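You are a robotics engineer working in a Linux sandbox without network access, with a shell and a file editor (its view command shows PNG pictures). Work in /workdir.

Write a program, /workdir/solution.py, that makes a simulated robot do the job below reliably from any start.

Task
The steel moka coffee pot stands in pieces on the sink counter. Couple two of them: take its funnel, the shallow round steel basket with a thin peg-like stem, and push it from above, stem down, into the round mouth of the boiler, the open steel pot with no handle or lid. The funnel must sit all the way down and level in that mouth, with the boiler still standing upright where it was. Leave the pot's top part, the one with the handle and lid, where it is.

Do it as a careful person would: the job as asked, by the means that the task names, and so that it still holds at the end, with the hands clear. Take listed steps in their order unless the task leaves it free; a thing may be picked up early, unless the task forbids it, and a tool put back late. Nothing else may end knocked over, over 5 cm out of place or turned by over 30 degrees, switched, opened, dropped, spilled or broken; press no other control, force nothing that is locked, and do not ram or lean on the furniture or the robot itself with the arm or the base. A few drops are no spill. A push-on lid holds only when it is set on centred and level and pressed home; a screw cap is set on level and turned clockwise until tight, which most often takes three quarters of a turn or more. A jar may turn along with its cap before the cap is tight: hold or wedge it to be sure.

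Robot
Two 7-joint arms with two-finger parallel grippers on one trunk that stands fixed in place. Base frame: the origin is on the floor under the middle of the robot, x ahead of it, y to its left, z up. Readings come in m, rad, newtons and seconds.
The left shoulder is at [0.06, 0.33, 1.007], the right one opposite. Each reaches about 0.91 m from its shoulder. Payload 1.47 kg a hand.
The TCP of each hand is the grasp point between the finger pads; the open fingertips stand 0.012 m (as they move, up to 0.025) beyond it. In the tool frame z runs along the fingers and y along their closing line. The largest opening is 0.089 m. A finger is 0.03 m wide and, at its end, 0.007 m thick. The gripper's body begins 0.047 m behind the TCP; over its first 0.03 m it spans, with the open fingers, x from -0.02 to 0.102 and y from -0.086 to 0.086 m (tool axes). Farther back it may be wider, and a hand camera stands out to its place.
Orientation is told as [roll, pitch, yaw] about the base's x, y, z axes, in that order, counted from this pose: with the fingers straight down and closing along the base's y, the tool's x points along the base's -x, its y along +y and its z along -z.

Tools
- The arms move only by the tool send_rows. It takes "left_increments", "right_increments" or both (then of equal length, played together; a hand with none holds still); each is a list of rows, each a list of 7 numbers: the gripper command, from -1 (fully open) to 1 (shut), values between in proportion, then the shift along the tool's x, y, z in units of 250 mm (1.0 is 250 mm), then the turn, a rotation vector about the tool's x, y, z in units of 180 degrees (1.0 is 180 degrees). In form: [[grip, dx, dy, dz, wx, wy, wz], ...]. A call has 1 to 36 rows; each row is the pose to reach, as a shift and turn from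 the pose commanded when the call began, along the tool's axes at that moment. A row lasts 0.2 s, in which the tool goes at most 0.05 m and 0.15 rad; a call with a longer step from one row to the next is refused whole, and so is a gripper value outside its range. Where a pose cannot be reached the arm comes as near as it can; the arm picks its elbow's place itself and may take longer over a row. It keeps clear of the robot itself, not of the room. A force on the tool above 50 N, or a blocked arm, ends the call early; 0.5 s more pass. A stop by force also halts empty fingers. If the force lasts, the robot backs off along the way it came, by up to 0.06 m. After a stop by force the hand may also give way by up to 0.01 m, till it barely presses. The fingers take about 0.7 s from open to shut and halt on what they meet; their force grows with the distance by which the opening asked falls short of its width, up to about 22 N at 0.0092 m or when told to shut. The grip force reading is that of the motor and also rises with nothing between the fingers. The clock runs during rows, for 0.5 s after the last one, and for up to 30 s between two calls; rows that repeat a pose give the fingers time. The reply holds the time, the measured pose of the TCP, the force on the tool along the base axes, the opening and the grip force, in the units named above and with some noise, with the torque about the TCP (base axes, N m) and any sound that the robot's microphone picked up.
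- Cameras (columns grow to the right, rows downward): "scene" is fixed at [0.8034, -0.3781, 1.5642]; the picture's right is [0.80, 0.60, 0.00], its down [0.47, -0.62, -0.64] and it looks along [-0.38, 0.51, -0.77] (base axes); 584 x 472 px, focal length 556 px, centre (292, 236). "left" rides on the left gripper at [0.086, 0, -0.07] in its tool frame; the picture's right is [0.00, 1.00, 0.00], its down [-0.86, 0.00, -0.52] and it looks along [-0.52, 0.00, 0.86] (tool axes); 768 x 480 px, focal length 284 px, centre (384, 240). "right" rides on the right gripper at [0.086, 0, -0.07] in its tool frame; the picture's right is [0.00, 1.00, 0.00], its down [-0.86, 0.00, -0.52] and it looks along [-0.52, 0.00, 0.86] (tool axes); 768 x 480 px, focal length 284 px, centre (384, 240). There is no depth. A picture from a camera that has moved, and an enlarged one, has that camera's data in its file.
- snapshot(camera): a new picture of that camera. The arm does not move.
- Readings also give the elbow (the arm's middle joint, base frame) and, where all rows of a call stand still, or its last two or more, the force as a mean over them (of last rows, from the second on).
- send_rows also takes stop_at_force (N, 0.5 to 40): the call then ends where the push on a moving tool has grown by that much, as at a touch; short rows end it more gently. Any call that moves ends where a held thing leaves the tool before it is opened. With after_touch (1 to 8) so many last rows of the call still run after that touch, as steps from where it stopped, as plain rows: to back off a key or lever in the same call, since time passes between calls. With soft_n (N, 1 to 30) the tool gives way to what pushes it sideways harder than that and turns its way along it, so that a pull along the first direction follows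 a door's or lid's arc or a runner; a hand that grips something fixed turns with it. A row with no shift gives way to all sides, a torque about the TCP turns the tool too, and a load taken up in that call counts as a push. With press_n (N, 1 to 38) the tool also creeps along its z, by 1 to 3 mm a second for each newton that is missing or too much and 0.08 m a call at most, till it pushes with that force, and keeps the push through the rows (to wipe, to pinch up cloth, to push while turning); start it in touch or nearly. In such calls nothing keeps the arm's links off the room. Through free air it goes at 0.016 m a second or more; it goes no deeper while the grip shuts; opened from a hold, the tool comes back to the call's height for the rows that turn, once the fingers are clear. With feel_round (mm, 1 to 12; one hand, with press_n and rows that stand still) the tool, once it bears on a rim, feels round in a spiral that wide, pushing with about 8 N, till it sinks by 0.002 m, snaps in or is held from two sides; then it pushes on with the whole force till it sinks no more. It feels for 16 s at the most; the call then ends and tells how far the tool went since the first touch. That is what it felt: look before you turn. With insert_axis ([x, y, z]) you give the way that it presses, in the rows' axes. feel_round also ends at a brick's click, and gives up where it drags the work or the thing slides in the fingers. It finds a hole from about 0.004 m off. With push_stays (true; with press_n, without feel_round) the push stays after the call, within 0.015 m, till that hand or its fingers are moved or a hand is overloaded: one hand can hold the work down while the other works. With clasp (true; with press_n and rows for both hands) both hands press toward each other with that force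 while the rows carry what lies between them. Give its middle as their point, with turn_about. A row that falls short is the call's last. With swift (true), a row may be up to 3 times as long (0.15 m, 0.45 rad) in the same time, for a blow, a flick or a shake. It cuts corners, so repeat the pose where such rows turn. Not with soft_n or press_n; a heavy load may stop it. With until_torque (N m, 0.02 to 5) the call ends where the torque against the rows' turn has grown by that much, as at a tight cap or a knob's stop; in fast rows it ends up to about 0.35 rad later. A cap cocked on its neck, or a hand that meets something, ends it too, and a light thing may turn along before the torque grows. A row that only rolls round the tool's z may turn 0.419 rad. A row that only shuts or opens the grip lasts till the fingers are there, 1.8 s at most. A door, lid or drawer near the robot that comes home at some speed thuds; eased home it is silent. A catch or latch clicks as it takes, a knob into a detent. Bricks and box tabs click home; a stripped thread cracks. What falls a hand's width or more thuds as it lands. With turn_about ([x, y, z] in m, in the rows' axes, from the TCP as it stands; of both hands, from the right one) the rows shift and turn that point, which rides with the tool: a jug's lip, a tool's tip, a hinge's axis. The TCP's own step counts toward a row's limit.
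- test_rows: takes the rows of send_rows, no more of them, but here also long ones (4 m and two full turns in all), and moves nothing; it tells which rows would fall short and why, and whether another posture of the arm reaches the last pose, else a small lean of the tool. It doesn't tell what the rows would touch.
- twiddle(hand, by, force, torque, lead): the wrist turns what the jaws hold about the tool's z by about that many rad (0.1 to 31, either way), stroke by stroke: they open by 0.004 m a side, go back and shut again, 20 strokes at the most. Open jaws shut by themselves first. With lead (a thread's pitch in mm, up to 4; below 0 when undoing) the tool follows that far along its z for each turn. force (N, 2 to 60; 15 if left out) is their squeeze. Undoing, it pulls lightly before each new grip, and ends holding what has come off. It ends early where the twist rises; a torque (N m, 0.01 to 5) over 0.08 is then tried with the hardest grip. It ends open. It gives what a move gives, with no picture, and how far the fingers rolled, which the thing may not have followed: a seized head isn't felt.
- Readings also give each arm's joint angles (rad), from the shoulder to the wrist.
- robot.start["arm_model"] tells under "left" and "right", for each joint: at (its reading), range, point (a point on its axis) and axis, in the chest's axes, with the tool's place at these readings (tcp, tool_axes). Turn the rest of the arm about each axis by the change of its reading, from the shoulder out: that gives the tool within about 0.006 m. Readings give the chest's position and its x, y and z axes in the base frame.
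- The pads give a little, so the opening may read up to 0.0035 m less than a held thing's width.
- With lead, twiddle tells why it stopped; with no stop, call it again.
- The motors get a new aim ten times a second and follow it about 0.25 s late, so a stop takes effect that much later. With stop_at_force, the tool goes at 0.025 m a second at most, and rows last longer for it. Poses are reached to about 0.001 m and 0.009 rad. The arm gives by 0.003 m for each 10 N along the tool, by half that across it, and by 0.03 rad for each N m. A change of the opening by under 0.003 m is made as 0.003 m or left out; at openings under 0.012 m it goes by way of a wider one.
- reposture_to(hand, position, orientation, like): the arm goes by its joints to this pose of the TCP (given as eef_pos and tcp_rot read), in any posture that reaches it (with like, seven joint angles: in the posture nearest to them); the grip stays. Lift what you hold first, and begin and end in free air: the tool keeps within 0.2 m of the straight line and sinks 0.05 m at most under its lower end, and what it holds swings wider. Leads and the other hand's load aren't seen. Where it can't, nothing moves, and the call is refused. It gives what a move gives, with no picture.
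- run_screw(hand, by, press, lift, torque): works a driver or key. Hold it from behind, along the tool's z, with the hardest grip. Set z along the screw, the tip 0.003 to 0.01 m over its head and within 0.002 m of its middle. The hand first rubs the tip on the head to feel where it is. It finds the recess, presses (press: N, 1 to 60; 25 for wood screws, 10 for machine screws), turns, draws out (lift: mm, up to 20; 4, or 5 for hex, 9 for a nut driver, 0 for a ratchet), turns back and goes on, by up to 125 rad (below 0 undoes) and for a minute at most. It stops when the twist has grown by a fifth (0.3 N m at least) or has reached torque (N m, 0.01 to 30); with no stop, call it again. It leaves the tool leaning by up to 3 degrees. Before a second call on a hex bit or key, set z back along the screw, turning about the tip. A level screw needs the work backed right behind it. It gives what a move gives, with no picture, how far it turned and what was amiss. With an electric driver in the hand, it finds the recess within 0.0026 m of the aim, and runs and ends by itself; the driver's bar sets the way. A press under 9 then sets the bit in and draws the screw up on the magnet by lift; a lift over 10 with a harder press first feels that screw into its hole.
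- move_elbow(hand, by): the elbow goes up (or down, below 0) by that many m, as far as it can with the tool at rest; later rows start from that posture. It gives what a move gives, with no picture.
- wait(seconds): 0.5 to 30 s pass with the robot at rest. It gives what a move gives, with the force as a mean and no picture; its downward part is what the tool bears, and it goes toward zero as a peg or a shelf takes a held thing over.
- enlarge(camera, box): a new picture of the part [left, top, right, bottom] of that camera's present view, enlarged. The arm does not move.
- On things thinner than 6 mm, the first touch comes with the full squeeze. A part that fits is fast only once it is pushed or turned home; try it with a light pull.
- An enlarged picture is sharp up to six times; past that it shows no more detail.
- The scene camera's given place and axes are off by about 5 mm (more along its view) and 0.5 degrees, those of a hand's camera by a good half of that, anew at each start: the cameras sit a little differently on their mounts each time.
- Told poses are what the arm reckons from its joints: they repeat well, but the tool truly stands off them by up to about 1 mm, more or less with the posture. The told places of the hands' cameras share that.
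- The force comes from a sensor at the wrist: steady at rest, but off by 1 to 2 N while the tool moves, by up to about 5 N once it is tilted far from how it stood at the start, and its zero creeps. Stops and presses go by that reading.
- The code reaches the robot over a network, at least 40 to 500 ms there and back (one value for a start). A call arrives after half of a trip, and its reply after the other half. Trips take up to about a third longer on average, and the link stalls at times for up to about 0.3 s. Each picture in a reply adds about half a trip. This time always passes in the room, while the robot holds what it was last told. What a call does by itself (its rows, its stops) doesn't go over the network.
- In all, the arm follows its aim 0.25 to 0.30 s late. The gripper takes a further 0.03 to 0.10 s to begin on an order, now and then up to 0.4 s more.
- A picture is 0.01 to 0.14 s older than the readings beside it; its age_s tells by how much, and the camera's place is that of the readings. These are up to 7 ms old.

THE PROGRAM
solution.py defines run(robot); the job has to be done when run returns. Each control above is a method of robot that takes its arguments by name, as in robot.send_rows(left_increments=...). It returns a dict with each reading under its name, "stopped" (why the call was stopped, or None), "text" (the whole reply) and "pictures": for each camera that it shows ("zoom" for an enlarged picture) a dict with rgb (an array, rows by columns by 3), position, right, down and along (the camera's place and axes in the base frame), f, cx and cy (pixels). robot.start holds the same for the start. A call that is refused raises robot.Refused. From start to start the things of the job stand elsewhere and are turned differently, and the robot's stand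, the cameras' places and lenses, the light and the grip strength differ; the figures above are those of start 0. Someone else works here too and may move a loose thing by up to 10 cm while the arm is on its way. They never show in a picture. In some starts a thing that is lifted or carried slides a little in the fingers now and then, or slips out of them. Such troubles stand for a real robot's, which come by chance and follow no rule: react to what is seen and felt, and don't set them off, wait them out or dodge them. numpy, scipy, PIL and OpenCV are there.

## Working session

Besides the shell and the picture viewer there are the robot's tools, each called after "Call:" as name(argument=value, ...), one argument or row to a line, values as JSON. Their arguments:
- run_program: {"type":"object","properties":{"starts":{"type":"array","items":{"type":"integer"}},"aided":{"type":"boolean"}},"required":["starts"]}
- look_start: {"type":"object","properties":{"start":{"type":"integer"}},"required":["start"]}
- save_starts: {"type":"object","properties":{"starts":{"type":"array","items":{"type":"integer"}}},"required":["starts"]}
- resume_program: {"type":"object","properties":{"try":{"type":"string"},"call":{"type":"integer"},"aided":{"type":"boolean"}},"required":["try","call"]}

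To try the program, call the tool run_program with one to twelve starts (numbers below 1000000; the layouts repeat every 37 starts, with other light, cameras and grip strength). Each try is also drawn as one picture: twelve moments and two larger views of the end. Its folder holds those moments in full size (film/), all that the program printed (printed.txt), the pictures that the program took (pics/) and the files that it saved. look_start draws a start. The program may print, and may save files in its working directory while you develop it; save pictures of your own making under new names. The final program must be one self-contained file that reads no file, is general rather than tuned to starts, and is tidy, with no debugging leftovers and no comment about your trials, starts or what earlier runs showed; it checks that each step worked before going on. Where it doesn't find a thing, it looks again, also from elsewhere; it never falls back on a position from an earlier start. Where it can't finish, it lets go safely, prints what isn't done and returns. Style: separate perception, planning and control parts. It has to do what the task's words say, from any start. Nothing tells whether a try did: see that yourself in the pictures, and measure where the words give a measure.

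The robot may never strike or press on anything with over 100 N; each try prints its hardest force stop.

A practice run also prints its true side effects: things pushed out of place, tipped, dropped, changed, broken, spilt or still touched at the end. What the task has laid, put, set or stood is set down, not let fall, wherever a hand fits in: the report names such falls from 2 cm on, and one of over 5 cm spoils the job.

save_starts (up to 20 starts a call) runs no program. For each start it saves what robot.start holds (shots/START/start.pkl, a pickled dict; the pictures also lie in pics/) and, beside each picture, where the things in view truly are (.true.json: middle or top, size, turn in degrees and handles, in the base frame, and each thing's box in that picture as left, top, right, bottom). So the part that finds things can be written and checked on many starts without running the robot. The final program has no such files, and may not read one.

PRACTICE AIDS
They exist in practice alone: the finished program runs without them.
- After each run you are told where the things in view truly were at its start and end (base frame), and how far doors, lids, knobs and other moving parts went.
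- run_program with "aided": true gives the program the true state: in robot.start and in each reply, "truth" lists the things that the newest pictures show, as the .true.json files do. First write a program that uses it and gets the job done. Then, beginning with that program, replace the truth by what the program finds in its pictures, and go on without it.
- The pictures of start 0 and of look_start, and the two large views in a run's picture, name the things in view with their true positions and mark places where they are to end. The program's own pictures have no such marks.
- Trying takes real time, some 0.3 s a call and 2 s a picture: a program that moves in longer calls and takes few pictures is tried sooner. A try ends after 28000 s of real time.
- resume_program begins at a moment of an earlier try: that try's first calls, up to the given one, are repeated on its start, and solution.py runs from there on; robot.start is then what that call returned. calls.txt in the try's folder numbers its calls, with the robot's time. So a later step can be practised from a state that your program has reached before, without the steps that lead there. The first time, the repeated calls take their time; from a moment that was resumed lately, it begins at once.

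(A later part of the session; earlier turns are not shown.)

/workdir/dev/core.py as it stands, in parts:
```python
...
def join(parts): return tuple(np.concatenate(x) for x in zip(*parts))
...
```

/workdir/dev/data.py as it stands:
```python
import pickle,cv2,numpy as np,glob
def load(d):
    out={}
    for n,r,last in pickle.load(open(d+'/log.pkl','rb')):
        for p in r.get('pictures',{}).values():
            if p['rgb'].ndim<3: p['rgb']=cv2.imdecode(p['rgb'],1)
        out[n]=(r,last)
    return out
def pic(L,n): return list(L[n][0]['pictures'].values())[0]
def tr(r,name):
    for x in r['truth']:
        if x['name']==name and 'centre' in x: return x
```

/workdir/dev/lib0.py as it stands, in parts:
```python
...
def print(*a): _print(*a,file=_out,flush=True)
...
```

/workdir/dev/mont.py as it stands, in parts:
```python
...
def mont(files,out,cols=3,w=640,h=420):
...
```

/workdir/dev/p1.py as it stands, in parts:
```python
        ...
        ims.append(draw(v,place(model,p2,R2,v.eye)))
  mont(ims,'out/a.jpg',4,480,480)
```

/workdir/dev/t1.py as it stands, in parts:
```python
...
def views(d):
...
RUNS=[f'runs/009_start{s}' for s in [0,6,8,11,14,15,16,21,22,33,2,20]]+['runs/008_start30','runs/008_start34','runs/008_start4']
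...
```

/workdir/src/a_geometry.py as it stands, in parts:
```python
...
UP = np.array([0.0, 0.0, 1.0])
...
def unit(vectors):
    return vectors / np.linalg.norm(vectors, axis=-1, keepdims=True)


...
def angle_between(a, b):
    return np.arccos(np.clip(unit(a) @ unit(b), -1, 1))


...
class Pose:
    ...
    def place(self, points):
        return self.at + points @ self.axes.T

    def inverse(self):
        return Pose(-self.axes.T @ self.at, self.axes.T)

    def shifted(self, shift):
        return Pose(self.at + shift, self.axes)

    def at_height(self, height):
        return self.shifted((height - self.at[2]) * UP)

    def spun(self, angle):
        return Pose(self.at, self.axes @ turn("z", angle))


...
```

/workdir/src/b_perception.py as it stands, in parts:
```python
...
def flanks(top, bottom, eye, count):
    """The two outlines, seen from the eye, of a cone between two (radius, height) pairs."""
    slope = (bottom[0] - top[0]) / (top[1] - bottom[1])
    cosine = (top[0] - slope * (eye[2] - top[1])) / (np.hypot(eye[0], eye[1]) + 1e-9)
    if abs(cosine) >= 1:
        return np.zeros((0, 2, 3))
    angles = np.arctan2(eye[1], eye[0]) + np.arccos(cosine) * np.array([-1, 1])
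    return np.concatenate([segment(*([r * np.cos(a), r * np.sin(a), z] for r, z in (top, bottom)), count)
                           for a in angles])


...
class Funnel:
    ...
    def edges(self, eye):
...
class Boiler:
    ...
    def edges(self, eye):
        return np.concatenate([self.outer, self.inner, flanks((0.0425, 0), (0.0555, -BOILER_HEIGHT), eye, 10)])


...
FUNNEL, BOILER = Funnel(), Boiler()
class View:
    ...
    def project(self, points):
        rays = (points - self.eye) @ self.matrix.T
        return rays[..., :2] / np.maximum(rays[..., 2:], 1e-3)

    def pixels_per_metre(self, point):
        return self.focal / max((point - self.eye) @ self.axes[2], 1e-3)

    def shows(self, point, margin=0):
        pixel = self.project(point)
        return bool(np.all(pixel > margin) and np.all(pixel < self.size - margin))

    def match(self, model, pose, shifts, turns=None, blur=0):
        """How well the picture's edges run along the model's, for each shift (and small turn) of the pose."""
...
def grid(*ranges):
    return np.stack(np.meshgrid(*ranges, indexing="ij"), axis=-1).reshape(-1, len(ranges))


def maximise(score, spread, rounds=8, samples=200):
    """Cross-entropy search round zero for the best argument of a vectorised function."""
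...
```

```bash
cd /workdir; cat > src/c_fit.py <<'E'


@dataclass
class Sighting:
    pose: Pose
    score: float


def polish(view, model, pose, grain, height=True, tilt=0.0):
    """Improves a pose that is off by about `grain`. Its height and its tilt may be kept as they are."""
    blur = round(grain * view.pixels_per_metre(pose.at)) / 2
    across = pose.axes.T * np.array([[tilt], [tilt], [0.03]])
    scale = grain * np.array([1, 1, 1.5 * height])
    change = maximise(lambda x: view.match(model, pose, x[:, :3] * scale, x[:, 3:] @ across, blur), np.ones(6))
    return Pose(pose.at + change[:3] * scale, Rotation.from_rotvec(change[3:] @ across).as_matrix() @ pose.axes)


def judge(view, model, pose):
    blur = round(0.0004 * view.pixels_per_metre(pose.at)) / 2
    return Sighting(pose, float(view.match(model, pose, np.zeros((1, 3)), blur=blur)[0]))


def fit(view, model, guess, reach, height=True, tilt=0.0):
    """The pose of a part that is within `reach` of the guess, sideways, and tilted from it by about `tilt`."""
    steps = np.arange(-reach, reach + 1e-6, 0.0015)
    shifts = grid(steps, steps, [0.0])
    blur = round(0.002 * view.pixels_per_metre(guess.at)) / 2
    pose = guess.shifted(shifts[view.match(model, guess, shifts, blur=blur).argmax()])
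    pose = polish(view, model, pose, 0.002, height, tilt)
    spins = [polish(view, model, pose.spun(share * model.period), 0.001, height, tilt / 2)
             for share in np.arange(5) / 5]
    pose = max((judge(view, model, spin) for spin in spins), key=lambda sighting: sighting.score).pose
    return judge(view, model, polish(view, model, pose, 0.0004, height, tilt / 3))
E
cat > dev/t2.py <<'E'
import sys; sys.path.insert(0,'dev')
from t1 import *
exec(open('src/c_fit.py').read())
D=[views(d) for d in RUNS]
rng=np.random.default_rng(1)
def tpose(t,top): return Pose(np.array(t['centre'])+top*UP,np.eye(3))
def test(names,nm,model,top,reach,noise,**kw):
  for n in names:
    E=[];S=[];TL=[];t0=time.time()
    for V in D:
        if n not in V or nm not in V[n][2]: continue
        v=V[n][0]; t=V[n][2][nm]; g=tpose(t,top)
        if t['tilt']>30: continue
        s=fit(v,model,g.shifted(rng.uniform(-1,1,3)*noise),reach,**kw)
        E.append((s.pose.at-top*s.pose.z-t['centre'])*1e3); S.append(s.score); TL.append((t['tilt'],round(np.degrees(angle_between(s.pose.z,UP)),1)))
    E=np.array(E); print(f'{n:14}',model.name,len(E),'mean',E.mean(0).round(1),'sd',E.std(0).round(1),'max',abs(E).max(0).round(1),'score',np.percentile(S,[0,20,50]).round(2),f'{(time.time()-t0)/len(E):.1f}s')
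    if kw.get('tilt'): print('      ',' '.join(f'{a}:{b}' for a,b in TL))
if __name__=='__main__':
  nz=np.array([.008,.008,0])
  test(['survey_leftF','survey_rightF','survey_sceneF'],'moka funnel',FUNNEL,.043,.02,nz)
  test(['survey_leftB','survey_rightB','survey_sceneB'],'moka pot',BOILER,.045,.02,nz)
  nz=np.array([.008,.008,.003])
  test(['lookFF','lookF','preF','atF'],'moka funnel',FUNNEL,.043,.015,nz)
  test(['lookFF','atF','lookBF','lookB','overB','doneB'],'moka funnel',FUNNEL,.043,.015,nz,tilt=.05)
  test(['lookBB','doneB'],'moka pot',BOILER,.045,.015,nz,tilt=.03)
  test(['lookBB','doneB'],'moka pot',BOILER,.045,.015,nz)
  # false matches
  for model,nm,h in [(FUNNEL,'B',.936),(BOILER,'F',.94)]:
    S=[]
    for V in D:
        for c in ['left','right','scene']:
            n='survey_'+c+nm
            k='moka pot' if nm=='B' else 'moka funnel'
            if n in V and k in V[n][2]: S.append(fit(V[n][0],model,tpose(V[n][2][k],0).at_height(h),.02).score)
    print('false',model.name,np.percentile(S,[50,90,100]).round(2))
E
python dev/t2.py
```

```text
survey_leftF   funnel 15 mean [-0.2  0.1 -0.4] sd [1.  1.2 1.4] max [2.8 2.9 4.1] score [0.8  0.9  0.93] 0.1s
survey_rightF  funnel 14 mean [-0.2 -0.1  1. ] sd [1.7 1.  2.1] max [3.3 2.8 6.8] score [0.81 0.86 0.93] 0.1s
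survey_sceneF  funnel 15 mean [-1.6  1.5  2.2] sd [4.9 3.1 5.2] max [12.6  8.2 12.8] score [0.61 0.79 0.87] 0.1s
survey_leftB   boiler 12 mean [ 0.1 -0.3 -0.7] sd [1.8 1.  1.8] max [3.7 2.1 3.9] score [0.58 0.71 0.78] 0.1s
survey_rightB  boiler 12 mean [0.  0.3 0. ] sd [1.2 0.9 2. ] max [2.5 2.1 5.4] score [0.58 0.71 0.73] 0.1s
survey_sceneB  boiler 12 mean [-0.8  1.1  1.6] sd [4.9 3.9 4.4] max [11.7  8.4  8.1] score [0.69 0.73 0.8 ] 0.0s
lookFF         funnel 12 mean [-0.5  0.2  0.3] sd [0.8 0.4 0.6] max [1.8 0.7 1. ] score [0.63 0.76 0.81] 0.1s
lookF          funnel 12 mean [-0.6  0.1  0.3] sd [0.8 0.5 0.5] max [1.9 0.8 1.5] score [0.63 0.68 0.79] 0.1s
preF           funnel 12 mean [-0.6  0.1  0.1] sd [0.7 0.2 0.6] max [1.7 0.5 1.4] score [0.65 0.76 0.8 ] 0.1s
atF            funnel 12 mean [-0.5  0.2  0.2] sd [0.6 0.3 0.6] max [1.8 0.8 1.2] score [0.63 0.78 0.82] 0.1s
lookFF         funnel 12 mean [-0.5  0.1  0.3] sd [0.9 0.5 0.5] max [1.8 0.8 1. ] score [0.63 0.78 0.81] 0.0s
       0:0.4 0:0.3 0:0.6 0:0.1 0:0.2 0:0.3 0:0.5 0:0.1 0:0.6 0:0.2 0:0.8 0:0.7
atF            funnel 12 mean [-0.5  0.1  0.2] sd [0.7 0.3 0.5] max [1.8 0.5 0.9] score [0.63 0.79 0.82] 0.0s
       0:0.1 0:0.5 0:0.4 0:0.1 0:0.2 0:0.4 0:0.7 0:0.9 0:0.2 0:0.3 0:1.0 0:0.4
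lookBF         funnel 9 mean [-0.6  0.   0.3] sd [0.7 0.3 0.5] max [1.7 0.5 1.1] score [0.56 0.63 0.64] 0.1s
       3:2.7 0:0.5 0:0.1 0:0.6 1:0.7 1:1.2 1:1.2 1:1.1 0:0.3
lookB          funnel 12 mean [-0.6  0.1  0.4] sd [0.8 0.3 0.8] max [1.8 0.5 1.7] score [0.63 0.68 0.73] 0.1s
       3:2.6 0:0.9 0:0.3 0:0.8 1:0.8 4:4.0 1:1.4 1:1.0 1:1.1 0:0.2 0:1.4 1:1.2
overB          funnel 11 mean [-0.5  0.3  0. ] sd [0.8 0.3 0.7] max [1.7 0.9 1.2] score [0.65 0.73 0.76] 0.1s
       3:2.7 4:4.0 1:1.1 0:0.3 1:1.4 1:1.4 1:1.6 1:1.0 0:0.3 0:1.4 1:0.8
doneB          funnel 11 mean [ 0.  -0.7  1.1] sd [1.3 2.  1.4] max [3.6 4.6 4.4] score [0.64 0.75 0.82] 0.1s
       1:0.8 2:1.9 0:0.7 0:0.2 5:4.1 0:0.2 1:5.9 0:0.4 0:7.4 1:2.2 1:6.8
lookBB         boiler 11 mean [-0.7 -1.4 -1.3] sd [1.9 2.7 3.3] max [3.4 7.8 9.5] score [0.23 0.33 0.46] 0.1s
       0:2.6 2:1.8 0:1.7 0:3.6 0:1.0 0:1.7 0:3.2 0:1.6 0:3.6 0:2.8 0:1.2
doneB          boiler 11 mean [-2.   1.  -0.5] sd [1.4 1.  0.7] max [4.3 2.2 2.3] score [0.78 0.81 0.83] 0.0s
       0:3.8 2:3.8 0:3.3 0:4.2 0:1.9 0:3.7 0:2.2 0:4.5 0:2.1 0:4.7 0:1.3
lookBB         boiler 11 mean [ 0.1 -0.4  0. ] sd [1.1 1.7 2.6] max [2.3 5.5 7.8] score [0.22 0.35 0.5 ] 0.0s
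doneB          boiler 11 mean [-0.4  0.5 -1.1] sd [1.5 0.3 2.9] max [4.1 1.2 7.8] score [0.65 0.76 0.8 ] 0.0s
false funnel [0.25 0.3  0.32]
false boiler [0.19 0.24 0.27]
```

```bash
cd /workdir; cat > dev/t3.py <<'E'
import sys; sys.path.insert(0,'dev')
from t2 import *
def draw(v,parts,size=480):
    U=np.concatenate([v.project(p.place(m.edges(p.inverse().place(v.eye))[:,0])) for m,p in parts])
    x0,y0=np.maximum(U.min(0)-25,0).astype(int); x1,y1=(U.max(0)+25).astype(int)
    im=v.rgb[y0:y1,x0:x1,::-1]; k=size/max(im.shape[:2]); im=cv2.resize(im,None,fx=k,fy=k,interpolation=cv2.INTER_CUBIC)
    for u in U: cv2.circle(im,(int((u[0]-x0+.5)*k*16),int((u[1]-y0+.5)*k*16)),18,(0,255,0),-1,cv2.LINE_AA,4)
    return im
if __name__=='__main__':
  ims=[]
  for V in D:
    if 'doneB' not in V: continue
    v,_,T,_=V['doneB']
    b=fit(v,BOILER,tpose(T['moka pot'],.045).shifted(rng.uniform(-1,1,3)*.003),.015)
    f=fit(v,FUNNEL,Pose(b.pose.at,np.eye(3)),.004,tilt=.03)
    print(np.round((b.pose.at-tpose(T['moka pot'],.045).at)*1e3,1),round(b.score,2),np.round((f.pose.at-.043*f.pose.z-T['moka funnel']['centre'])*1e3,1),round(f.score,2),T['moka funnel']['tilt'],round(np.degrees(angle_between(f.pose.z,UP)),1))
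    ims.append(draw(v,[(BOILER,b.pose),(FUNNEL,f.pose)]))
  mont(ims,'out/a.jpg',4,480,480)
E
sed -i 's/if abs(cosine) >= 1:/if abs(cosine) >= 0.6:/' src/b_perception.py; python dev/t3.py
```

```text
[-2.2  1.1 -6.8] 0.64 [-0.4  0.6  0.4] 1.05 1 0.8
[1.4 1.2 0.7] 0.78 [0.3 0.7 0.6] 1.03 2 1.9
[ 0.6  0.9 -7.8] 0.65 [-0.5 -0.3  0.4] 0.82 0 0.6
[ 1.2  1.6 -6.7] 0.62 [0.6 0.8 0.5] 0.79 0 0.2
[-0.6  0.4 -0. ] 0.83 [-0.5  0.6 -0. ] 0.73 5 4.2
[-3.   0.4 -6.7] 0.64 [-0.3  0.9  0.5] 0.87 0 0.2
[-1.2  0.4  0.4] 0.84 [-0.3 -2.5  2.5] 0.67 1 5.5
[-4.1  0.5 -6.8] 0.69 [-1.9 -0.7  0.2] 0.85 0 0.3
[-0.7  0.2  0.2] 0.81 [ 1.1 -1.8  1.6] 0.68 0 4.4
[-1.5  0.4 -1.2] 0.85 [-0.1  1.1 -0.2] 0.98 1 2.2
[ 1.8 -0.   0.4] 1.04 [1.7 0.2 0.8] 1.08 1 1.1
```

View /workdir/out/a.jpg

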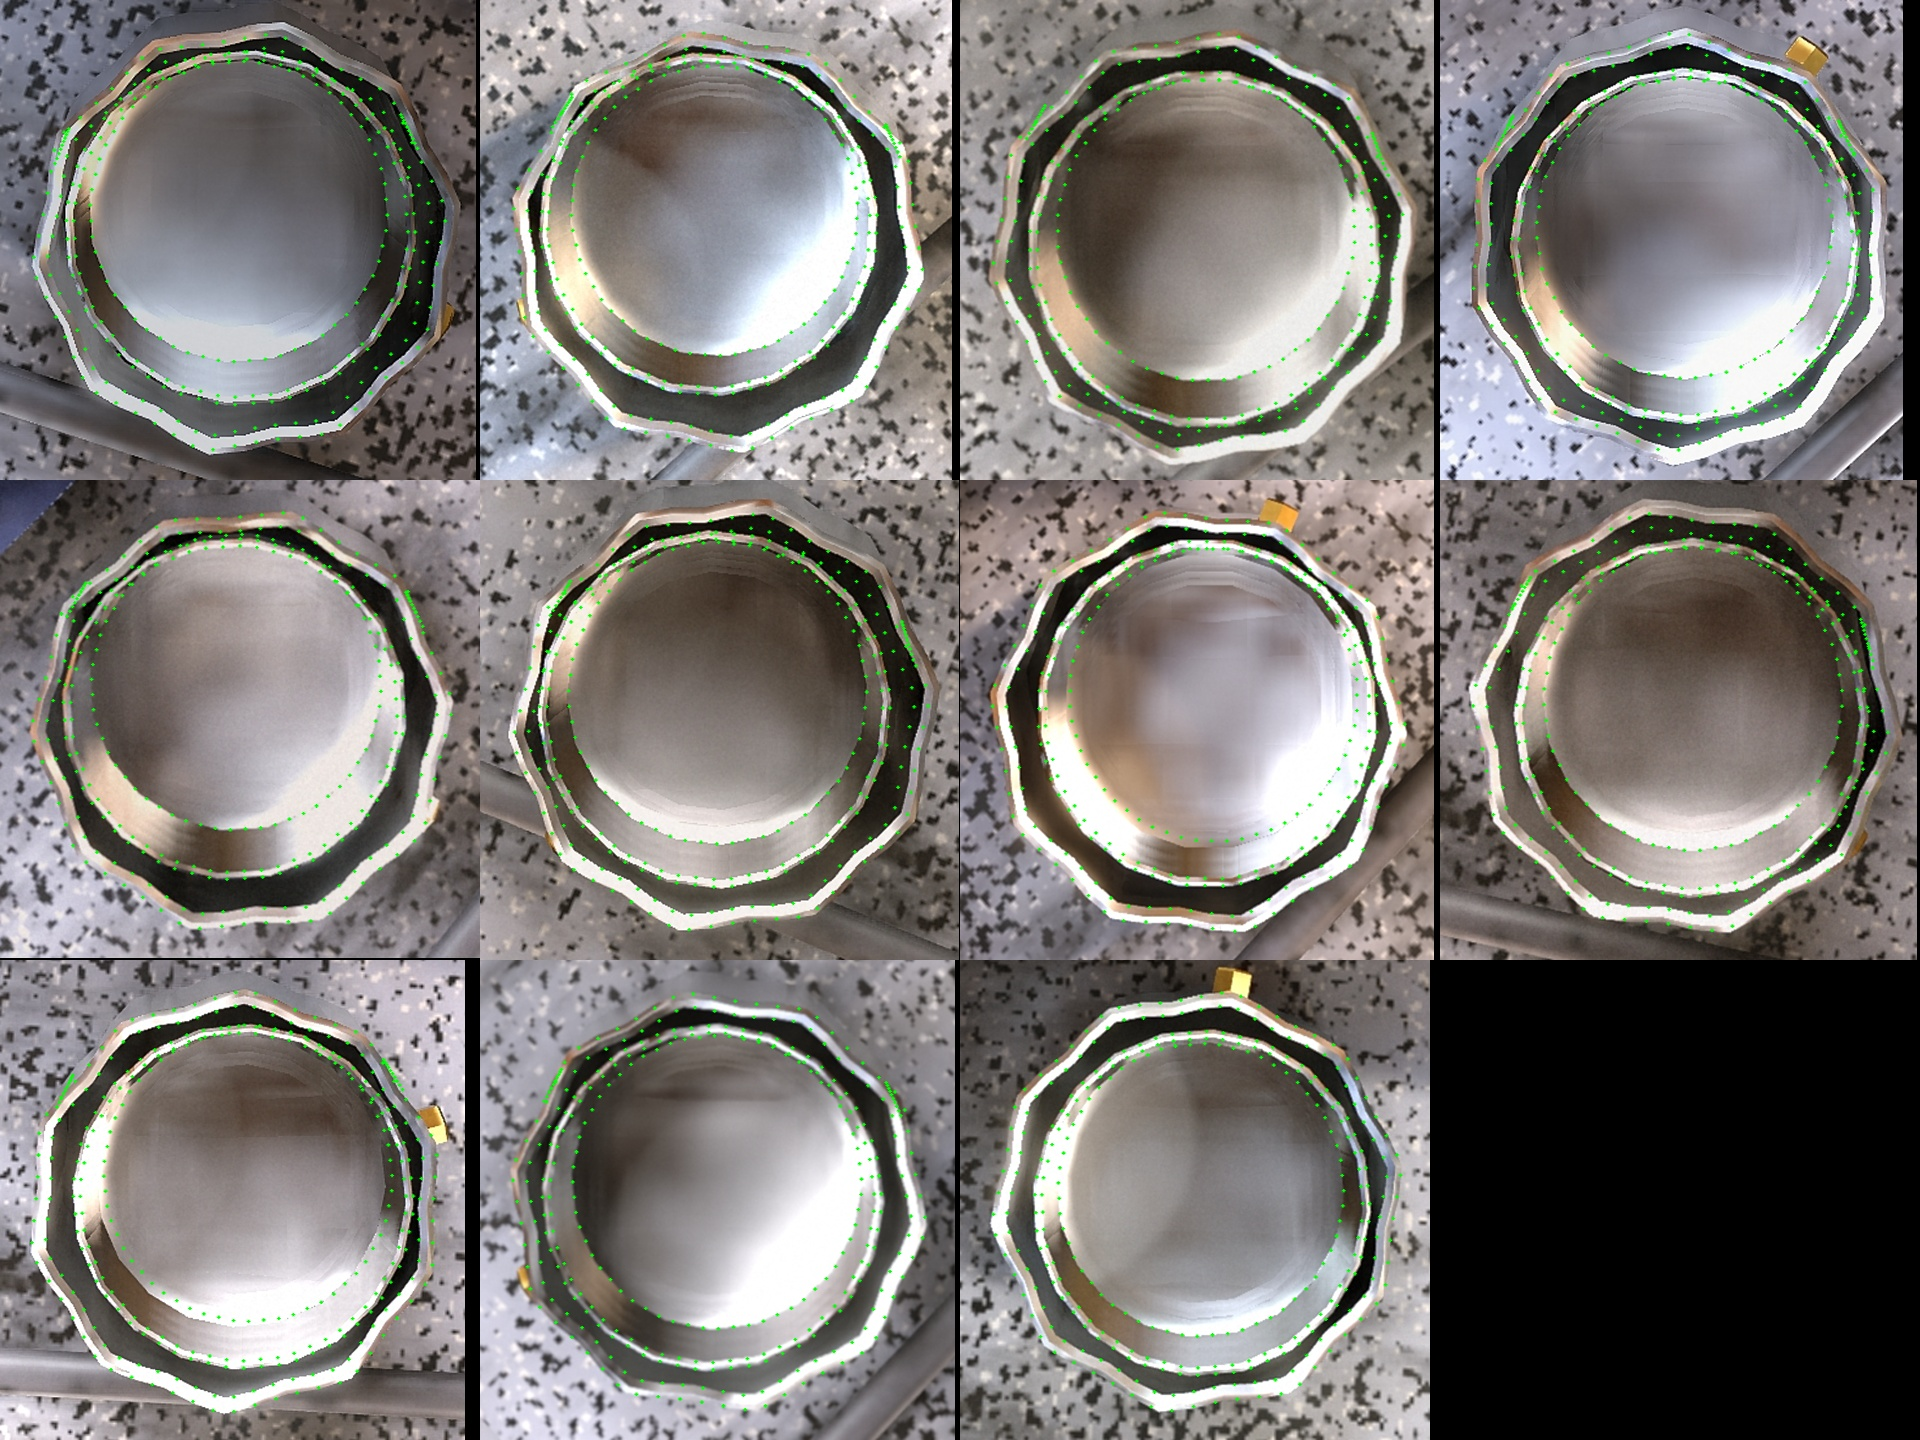

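```bash
cd /workdir; python - <<'E'
s=open('src/b_perception.py').read()
s=s.replace("if abs(cosine) >= 0.6:","if abs(cosine) >= 1:")
s=s.replace("""        return np.concatenate([self.outer, self.inner, flanks((0.0425, 0), (0.0555, -BOILER_HEIGHT), eye, 10)])
""","""        wires = [self.outer, self.inner]
        if np.hypot(eye[0], eye[1]) > 0.15:
            wires.append(flanks((0.0425, 0), (0.0555, -BOILER_HEIGHT), eye, 10))
        return np.concatenate(wires)
""")
open('src/b_perception.py','w').write(s)
E
cat > src/c_fit.py <<'E'


@dataclass
class Sighting:
    pose: Pose
    score: float


def best_of(sightings, count):
    return sorted(sightings, key=lambda sighting: -sighting.score)[:count]


def sweep(view, model, guess, reach):
    """The best place for the guess within `reach` of it, sideways."""
    steps = np.arange(-reach, reach + 1e-6, 0.001)
    shifts = grid(steps, steps, [0.0])
    scores = view.match(model, guess, shifts, blur=view.blur(guess.at, 0.0006))
    return Sighting(guess.shifted(shifts[scores.argmax()]), scores.max())


def polish(view, model, pose, grain, rises, tilts):
    """Improves a pose that is off by about `grain`; its height and tilt change only where allowed."""
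    blur = view.blur(pose.at, grain / 2)
    shift = grain * np.array([1, 1, 1.5 * rises])
    rotation = grain * 30 * np.array([[tilts], [tilts], [1]]) * pose.axes.T

    def score(trials):
        return view.match(model, pose, trials[:, :3] * shift, trials[:, 3:] @ rotation, blur)

    change = maximise(score, np.ones(6))
    better = Pose(pose.at + change[:3] * shift, Rotation.from_rotvec(change[3:] @ rotation).as_matrix() @ pose.axes)
    return Sighting(better, float(score(change[None])[0]))


def fit(view, model, guesses, reach, rise=0.0, tilts=False):
    """The part's pose near one of the guesses: within `reach` sideways and about `rise` in height."""
    heights = np.linspace(-rise, rise, 2 * round(rise / 0.004) + 1)
    starts = []
    for guess in guesses:
        sight = unit(view.eye - guess.at)
        starts += [sweep(view, model, guess.spun(spin).shifted(sight * height / sight[2]), reach)
                   for height in heights for spin in np.arange(4) / 4 * model.period]
    for grain, count in ((0.0012, 8), (0.0007, 4), (0.0004, 2)):
        starts = [polish(view, model, start.pose, grain, rise > 0, tilts) for start in best_of(starts, count)]
    return best_of(starts, 1)[0]
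E
python - <<'E'
s=open('/workdir/src/b_perception.py').read()
s=s.replace("""    def shows(""","""    def blur(self, point, length):
        \"\"\"A length at this point in pixels, rounded to halves.\"\"\"
        return round(2 * length * self.pixels_per_metre(point)) / 2

    def shows(""")
open('/workdir/src/b_perception.py','w').write(s)
s=open('/workdir/dev/t2.py').read()
s=s.replace("g.shifted(rng.uniform(-1,1,3)*noise),reach,**kw","[g.shifted(rng.uniform(-1,1,3)*noise)],reach,rise=.004,**kw").replace("tilt=.05","tilts=True").replace("tilt=.03","tilts=True").replace("kw.get('tilt')","kw.get('tilts')").replace("tpose(V[n][2][k],0).at_height(h),.02)","[tpose(V[n][2][k],0).at_height(h)],.02,.004)")
open('/workdir/dev/t2.py','w').write(s)
E
python dev/t2.py
```

```text
survey_leftF   funnel 15 mean [-0.2  0.1 -0.4] sd [1.  1.2 1.4] max [2.8 2.9 4.2] score [0.81 0.9  0.92] 0.1s
survey_rightF  funnel 14 mean [-0.2 -0.1  1. ] sd [1.7 1.  2.1] max [3.3 2.8 6.8] score [0.81 0.89 0.95] 0.1s
survey_sceneF  funnel 15 mean [-1.6  1.4  2.2] sd [4.9 3.1 5.2] max [12.6  8.  12.4] score [0.61 0.79 0.87] 0.1s
survey_leftB   boiler 12 mean [ 0.1 -0.4 -0.7] sd [1.9 0.8 1.9] max [4.3 1.6 3.9] score [0.59 0.73 0.81] 0.1s
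survey_rightB  boiler 12 mean [ 0.1  0.3 -0.1] sd [1.3 0.9 2.1] max [3.1 2.  5.4] score [0.58 0.72 0.74] 0.1s
survey_sceneB  boiler 12 mean [-0.8  1.3  1.6] sd [4.9 3.8 4.5] max [11.7  8.4  8.1] score [0.69 0.73 0.8 ] 0.1s
lookFF         funnel 12 mean [-0.5  0.2  0.3] sd [0.8 0.4 0.6] max [1.8 0.7 1. ] score [0.63 0.76 0.81] 0.1s
lookF          funnel 12 mean [-0.6  0.1  0.4] sd [0.8 0.5 0.5] max [1.9 0.8 1.5] score [0.63 0.68 0.79] 0.1s
preF           funnel 12 mean [-0.6  0.1  0.1] sd [0.7 0.2 0.6] max [1.7 0.5 1.5] score [0.65 0.76 0.81] 0.1s
atF            funnel 12 mean [-0.5  0.2  0.2] sd [0.6 0.3 0.6] max [1.8 0.8 1.2] score [0.63 0.78 0.82] 0.1s
lookFF         funnel 12 mean [-0.5  0.1  0.3] sd [0.9 0.5 0.5] max [1.8 0.8 1. ] score [0.63 0.77 0.81] 0.1s
       0:0.4 0:0.3 0:0.6 0:0.1 0:0.2 0:0.3 0:0.4 0:0.1 0:0.7 0:0.2 0:0.7 0:0.7
atF            funnel 12 mean [-0.5  0.1  0.3] sd [0.7 0.2 0.5] max [1.8 0.5 0.9] score [0.63 0.79 0.82] 0.1s
       0:0.2 0:0.4 0:0.3 0:0.2 0:0.2 0:0.5 0:0.7 0:0.9 0:0.1 0:0.3 0:1.1 0:0.4
lookBF         funnel 9 mean [-0.6  0.   0.2] sd [0.7 0.3 0.5] max [1.7 0.5 1.1] score [0.56 0.63 0.63] 0.1s
       3:2.7 0:0.5 0:0.1 0:0.5 1:0.7 1:1.3 1:1.2 1:1.1 0:0.3
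lookB          funnel 12 mean [-0.6  0.1  0.4] sd [0.8 0.3 0.8] max [1.8 0.5 1.7] score [0.64 0.68 0.73] 0.1s
       3:2.6 0:0.9 0:0.3 0:0.9 1:0.8 4:4.0 1:1.4 1:1.0 1:1.1 0:0.2 0:1.4 1:1.2
overB          funnel 11 mean [-0.5  0.3 -0. ] sd [0.8 0.3 0.7] max [1.7 1.  1.2] score [0.65 0.73 0.76] 0.1s
       3:2.6 4:4.1 1:1.1 0:0.3 1:1.4 1:1.3 1:1.5 1:0.7 0:0.3 0:1.4 1:0.9
doneB          funnel 11 mean [-0.2  0.2  0.5] sd [0.9 1.  0.7] max [1.9 2.4 2.4] score [0.67 0.76 0.85] 0.1s
       1:0.8 2:1.9 0:0.6 0:0.2 5:4.2 0:0.2 1:5.4 0:0.3 0:0.2 1:2.2 1:1.1
lookBB         boiler 11 mean [-0.  -1.3 -1. ] sd [1.7 2.5 3. ] max [3.4 5.4 6.5] score [0.25 0.37 0.51] 0.1s
       0:2.9 2:1.7 0:0.4 0:0.8 0:0.6 0:1.0 0:1.9 0:1.7 0:3.6 0:1.8 0:3.3
doneB          boiler 11 mean [-0.7  0.4  0.1] sd [1.1 0.5 0.6] max [2.1 1.4 1.4] score [0.85 0.86 0.88] 0.1s
       0:0.9 2:4.2 0:1.7 0:0.4 0:1.2 0:1.2 0:1.3 0:1.3 0:0.9 0:0.7 0:0.2
lookBB         boiler 11 mean [0.  0.2 0.8] sd [1.2 0.6 0.8] max [2.3 1.2 2.5] score [0.25 0.36 0.48] 0.1s
doneB          boiler 11 mean [-0.2  0.3  0.2] sd [1.  0.4 0.6] max [1.8 1.2 1.2] score [0.84 0.86 0.87] 0.1s
false funnel [0.24 0.3  0.32]
false boiler [0.2  0.23 0.28]
```

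```bash
cd /workdir; cat > dev/t4.py <<'E'
import sys; sys.path.insert(0,'dev')
from t3 import *
for V in D:
    if 'doneB' not in V: continue
    v,_,T,_=V['doneB']
    b=fit(v,BOILER,[tpose(T['moka pot'],.045)],.015,.004)
    g=Pose(b.pose.at,np.eye(3))
    f0=fit(v,FUNNEL,[g],.006)
    f=fit(v,FUNNEL,[g],.006,.004,True)
    f1=fit(v,FUNNEL,[g],.006,0,True)
    print(T['moka funnel']['tilt'],[(round(x.score,2),round(np.degrees(angle_between(x.pose.z,UP)),1),np.round((x.pose.at-b.pose.at)*1e3,1).tolist()) for x in (f0,f1,f)])
E
python dev/t4.py | sed 's/np.float64//g'
```

```text
1 [(0.97, (0.0), [1.4, 2.0, 0.0]), (1.04, (0.9), [1.3, 1.8, 0.0]), (1.05, (0.8), [1.3, 1.8, -0.3])]
2 [(0.74, (0.0), [3.7, -0.9, 0.0]), (0.85, (1.9), [4.0, -0.7, 0.0]), (0.85, (1.9), [4.0, -0.7, -0.1])]
0 [(0.8, (0.0), [-0.5, 0.2, 0.0]), (0.81, (0.6), [-0.4, 0.3, 0.0]), (0.82, (0.5), [-0.4, 0.3, 0.7])]
0 [(0.79, (0.0), [-0.7, -0.8, 0.0]), (0.79, (0.1), [-0.7, -0.8, 0.0]), (0.79, (0.2), [-0.7, -0.8, -0.2])]
5 [(0.58, (0.0), [3.0, -1.1, 0.0]), (0.74, (4.3), [2.4, -0.1, 0.0]), (0.74, (4.1), [2.4, -0.1, -0.4])]
0 [(0.87, (0.0), [0.1, 2.3, 0.0]), (0.87, (0.2), [0.1, 2.3, 0.0]), (0.87, (0.2), [0.1, 2.3, 0.1])]
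1 [(0.63, (0.0), [-0.5, -2.4, 0.0]), (0.7, (1.9), [-0.3, -2.1, 0.0]), (0.7, (5.8), [-0.4, -1.8, 2.0])]
0 [(0.85, (0.0), [-0.3, -1.4, 0.0]), (0.85, (0.4), [-0.2, -1.3, 0.0]), (0.85, (0.4), [-0.2, -1.3, 0.1])]
0 [(0.76, (0.0), [0.8, -1.7, 0.0]), (0.76, (0.3), [0.9, -1.7, 0.0]), (0.76, (0.2), [0.9, -1.7, 0.3])]
1 [(0.76, (0.0), [1.2, 0.4, 0.0]), (0.95, (2.3), [1.7, 0.6, 0.0]), (0.98, (2.2), [1.7, 0.6, 1.0])]
1 [(1.0, (0.0), [-0.7, -1.0, 0.0]), (1.07, (0.9), [-0.9, -1.0, 0.0]), (1.08, (1.1), [-0.9, -1.0, 0.4])]
```

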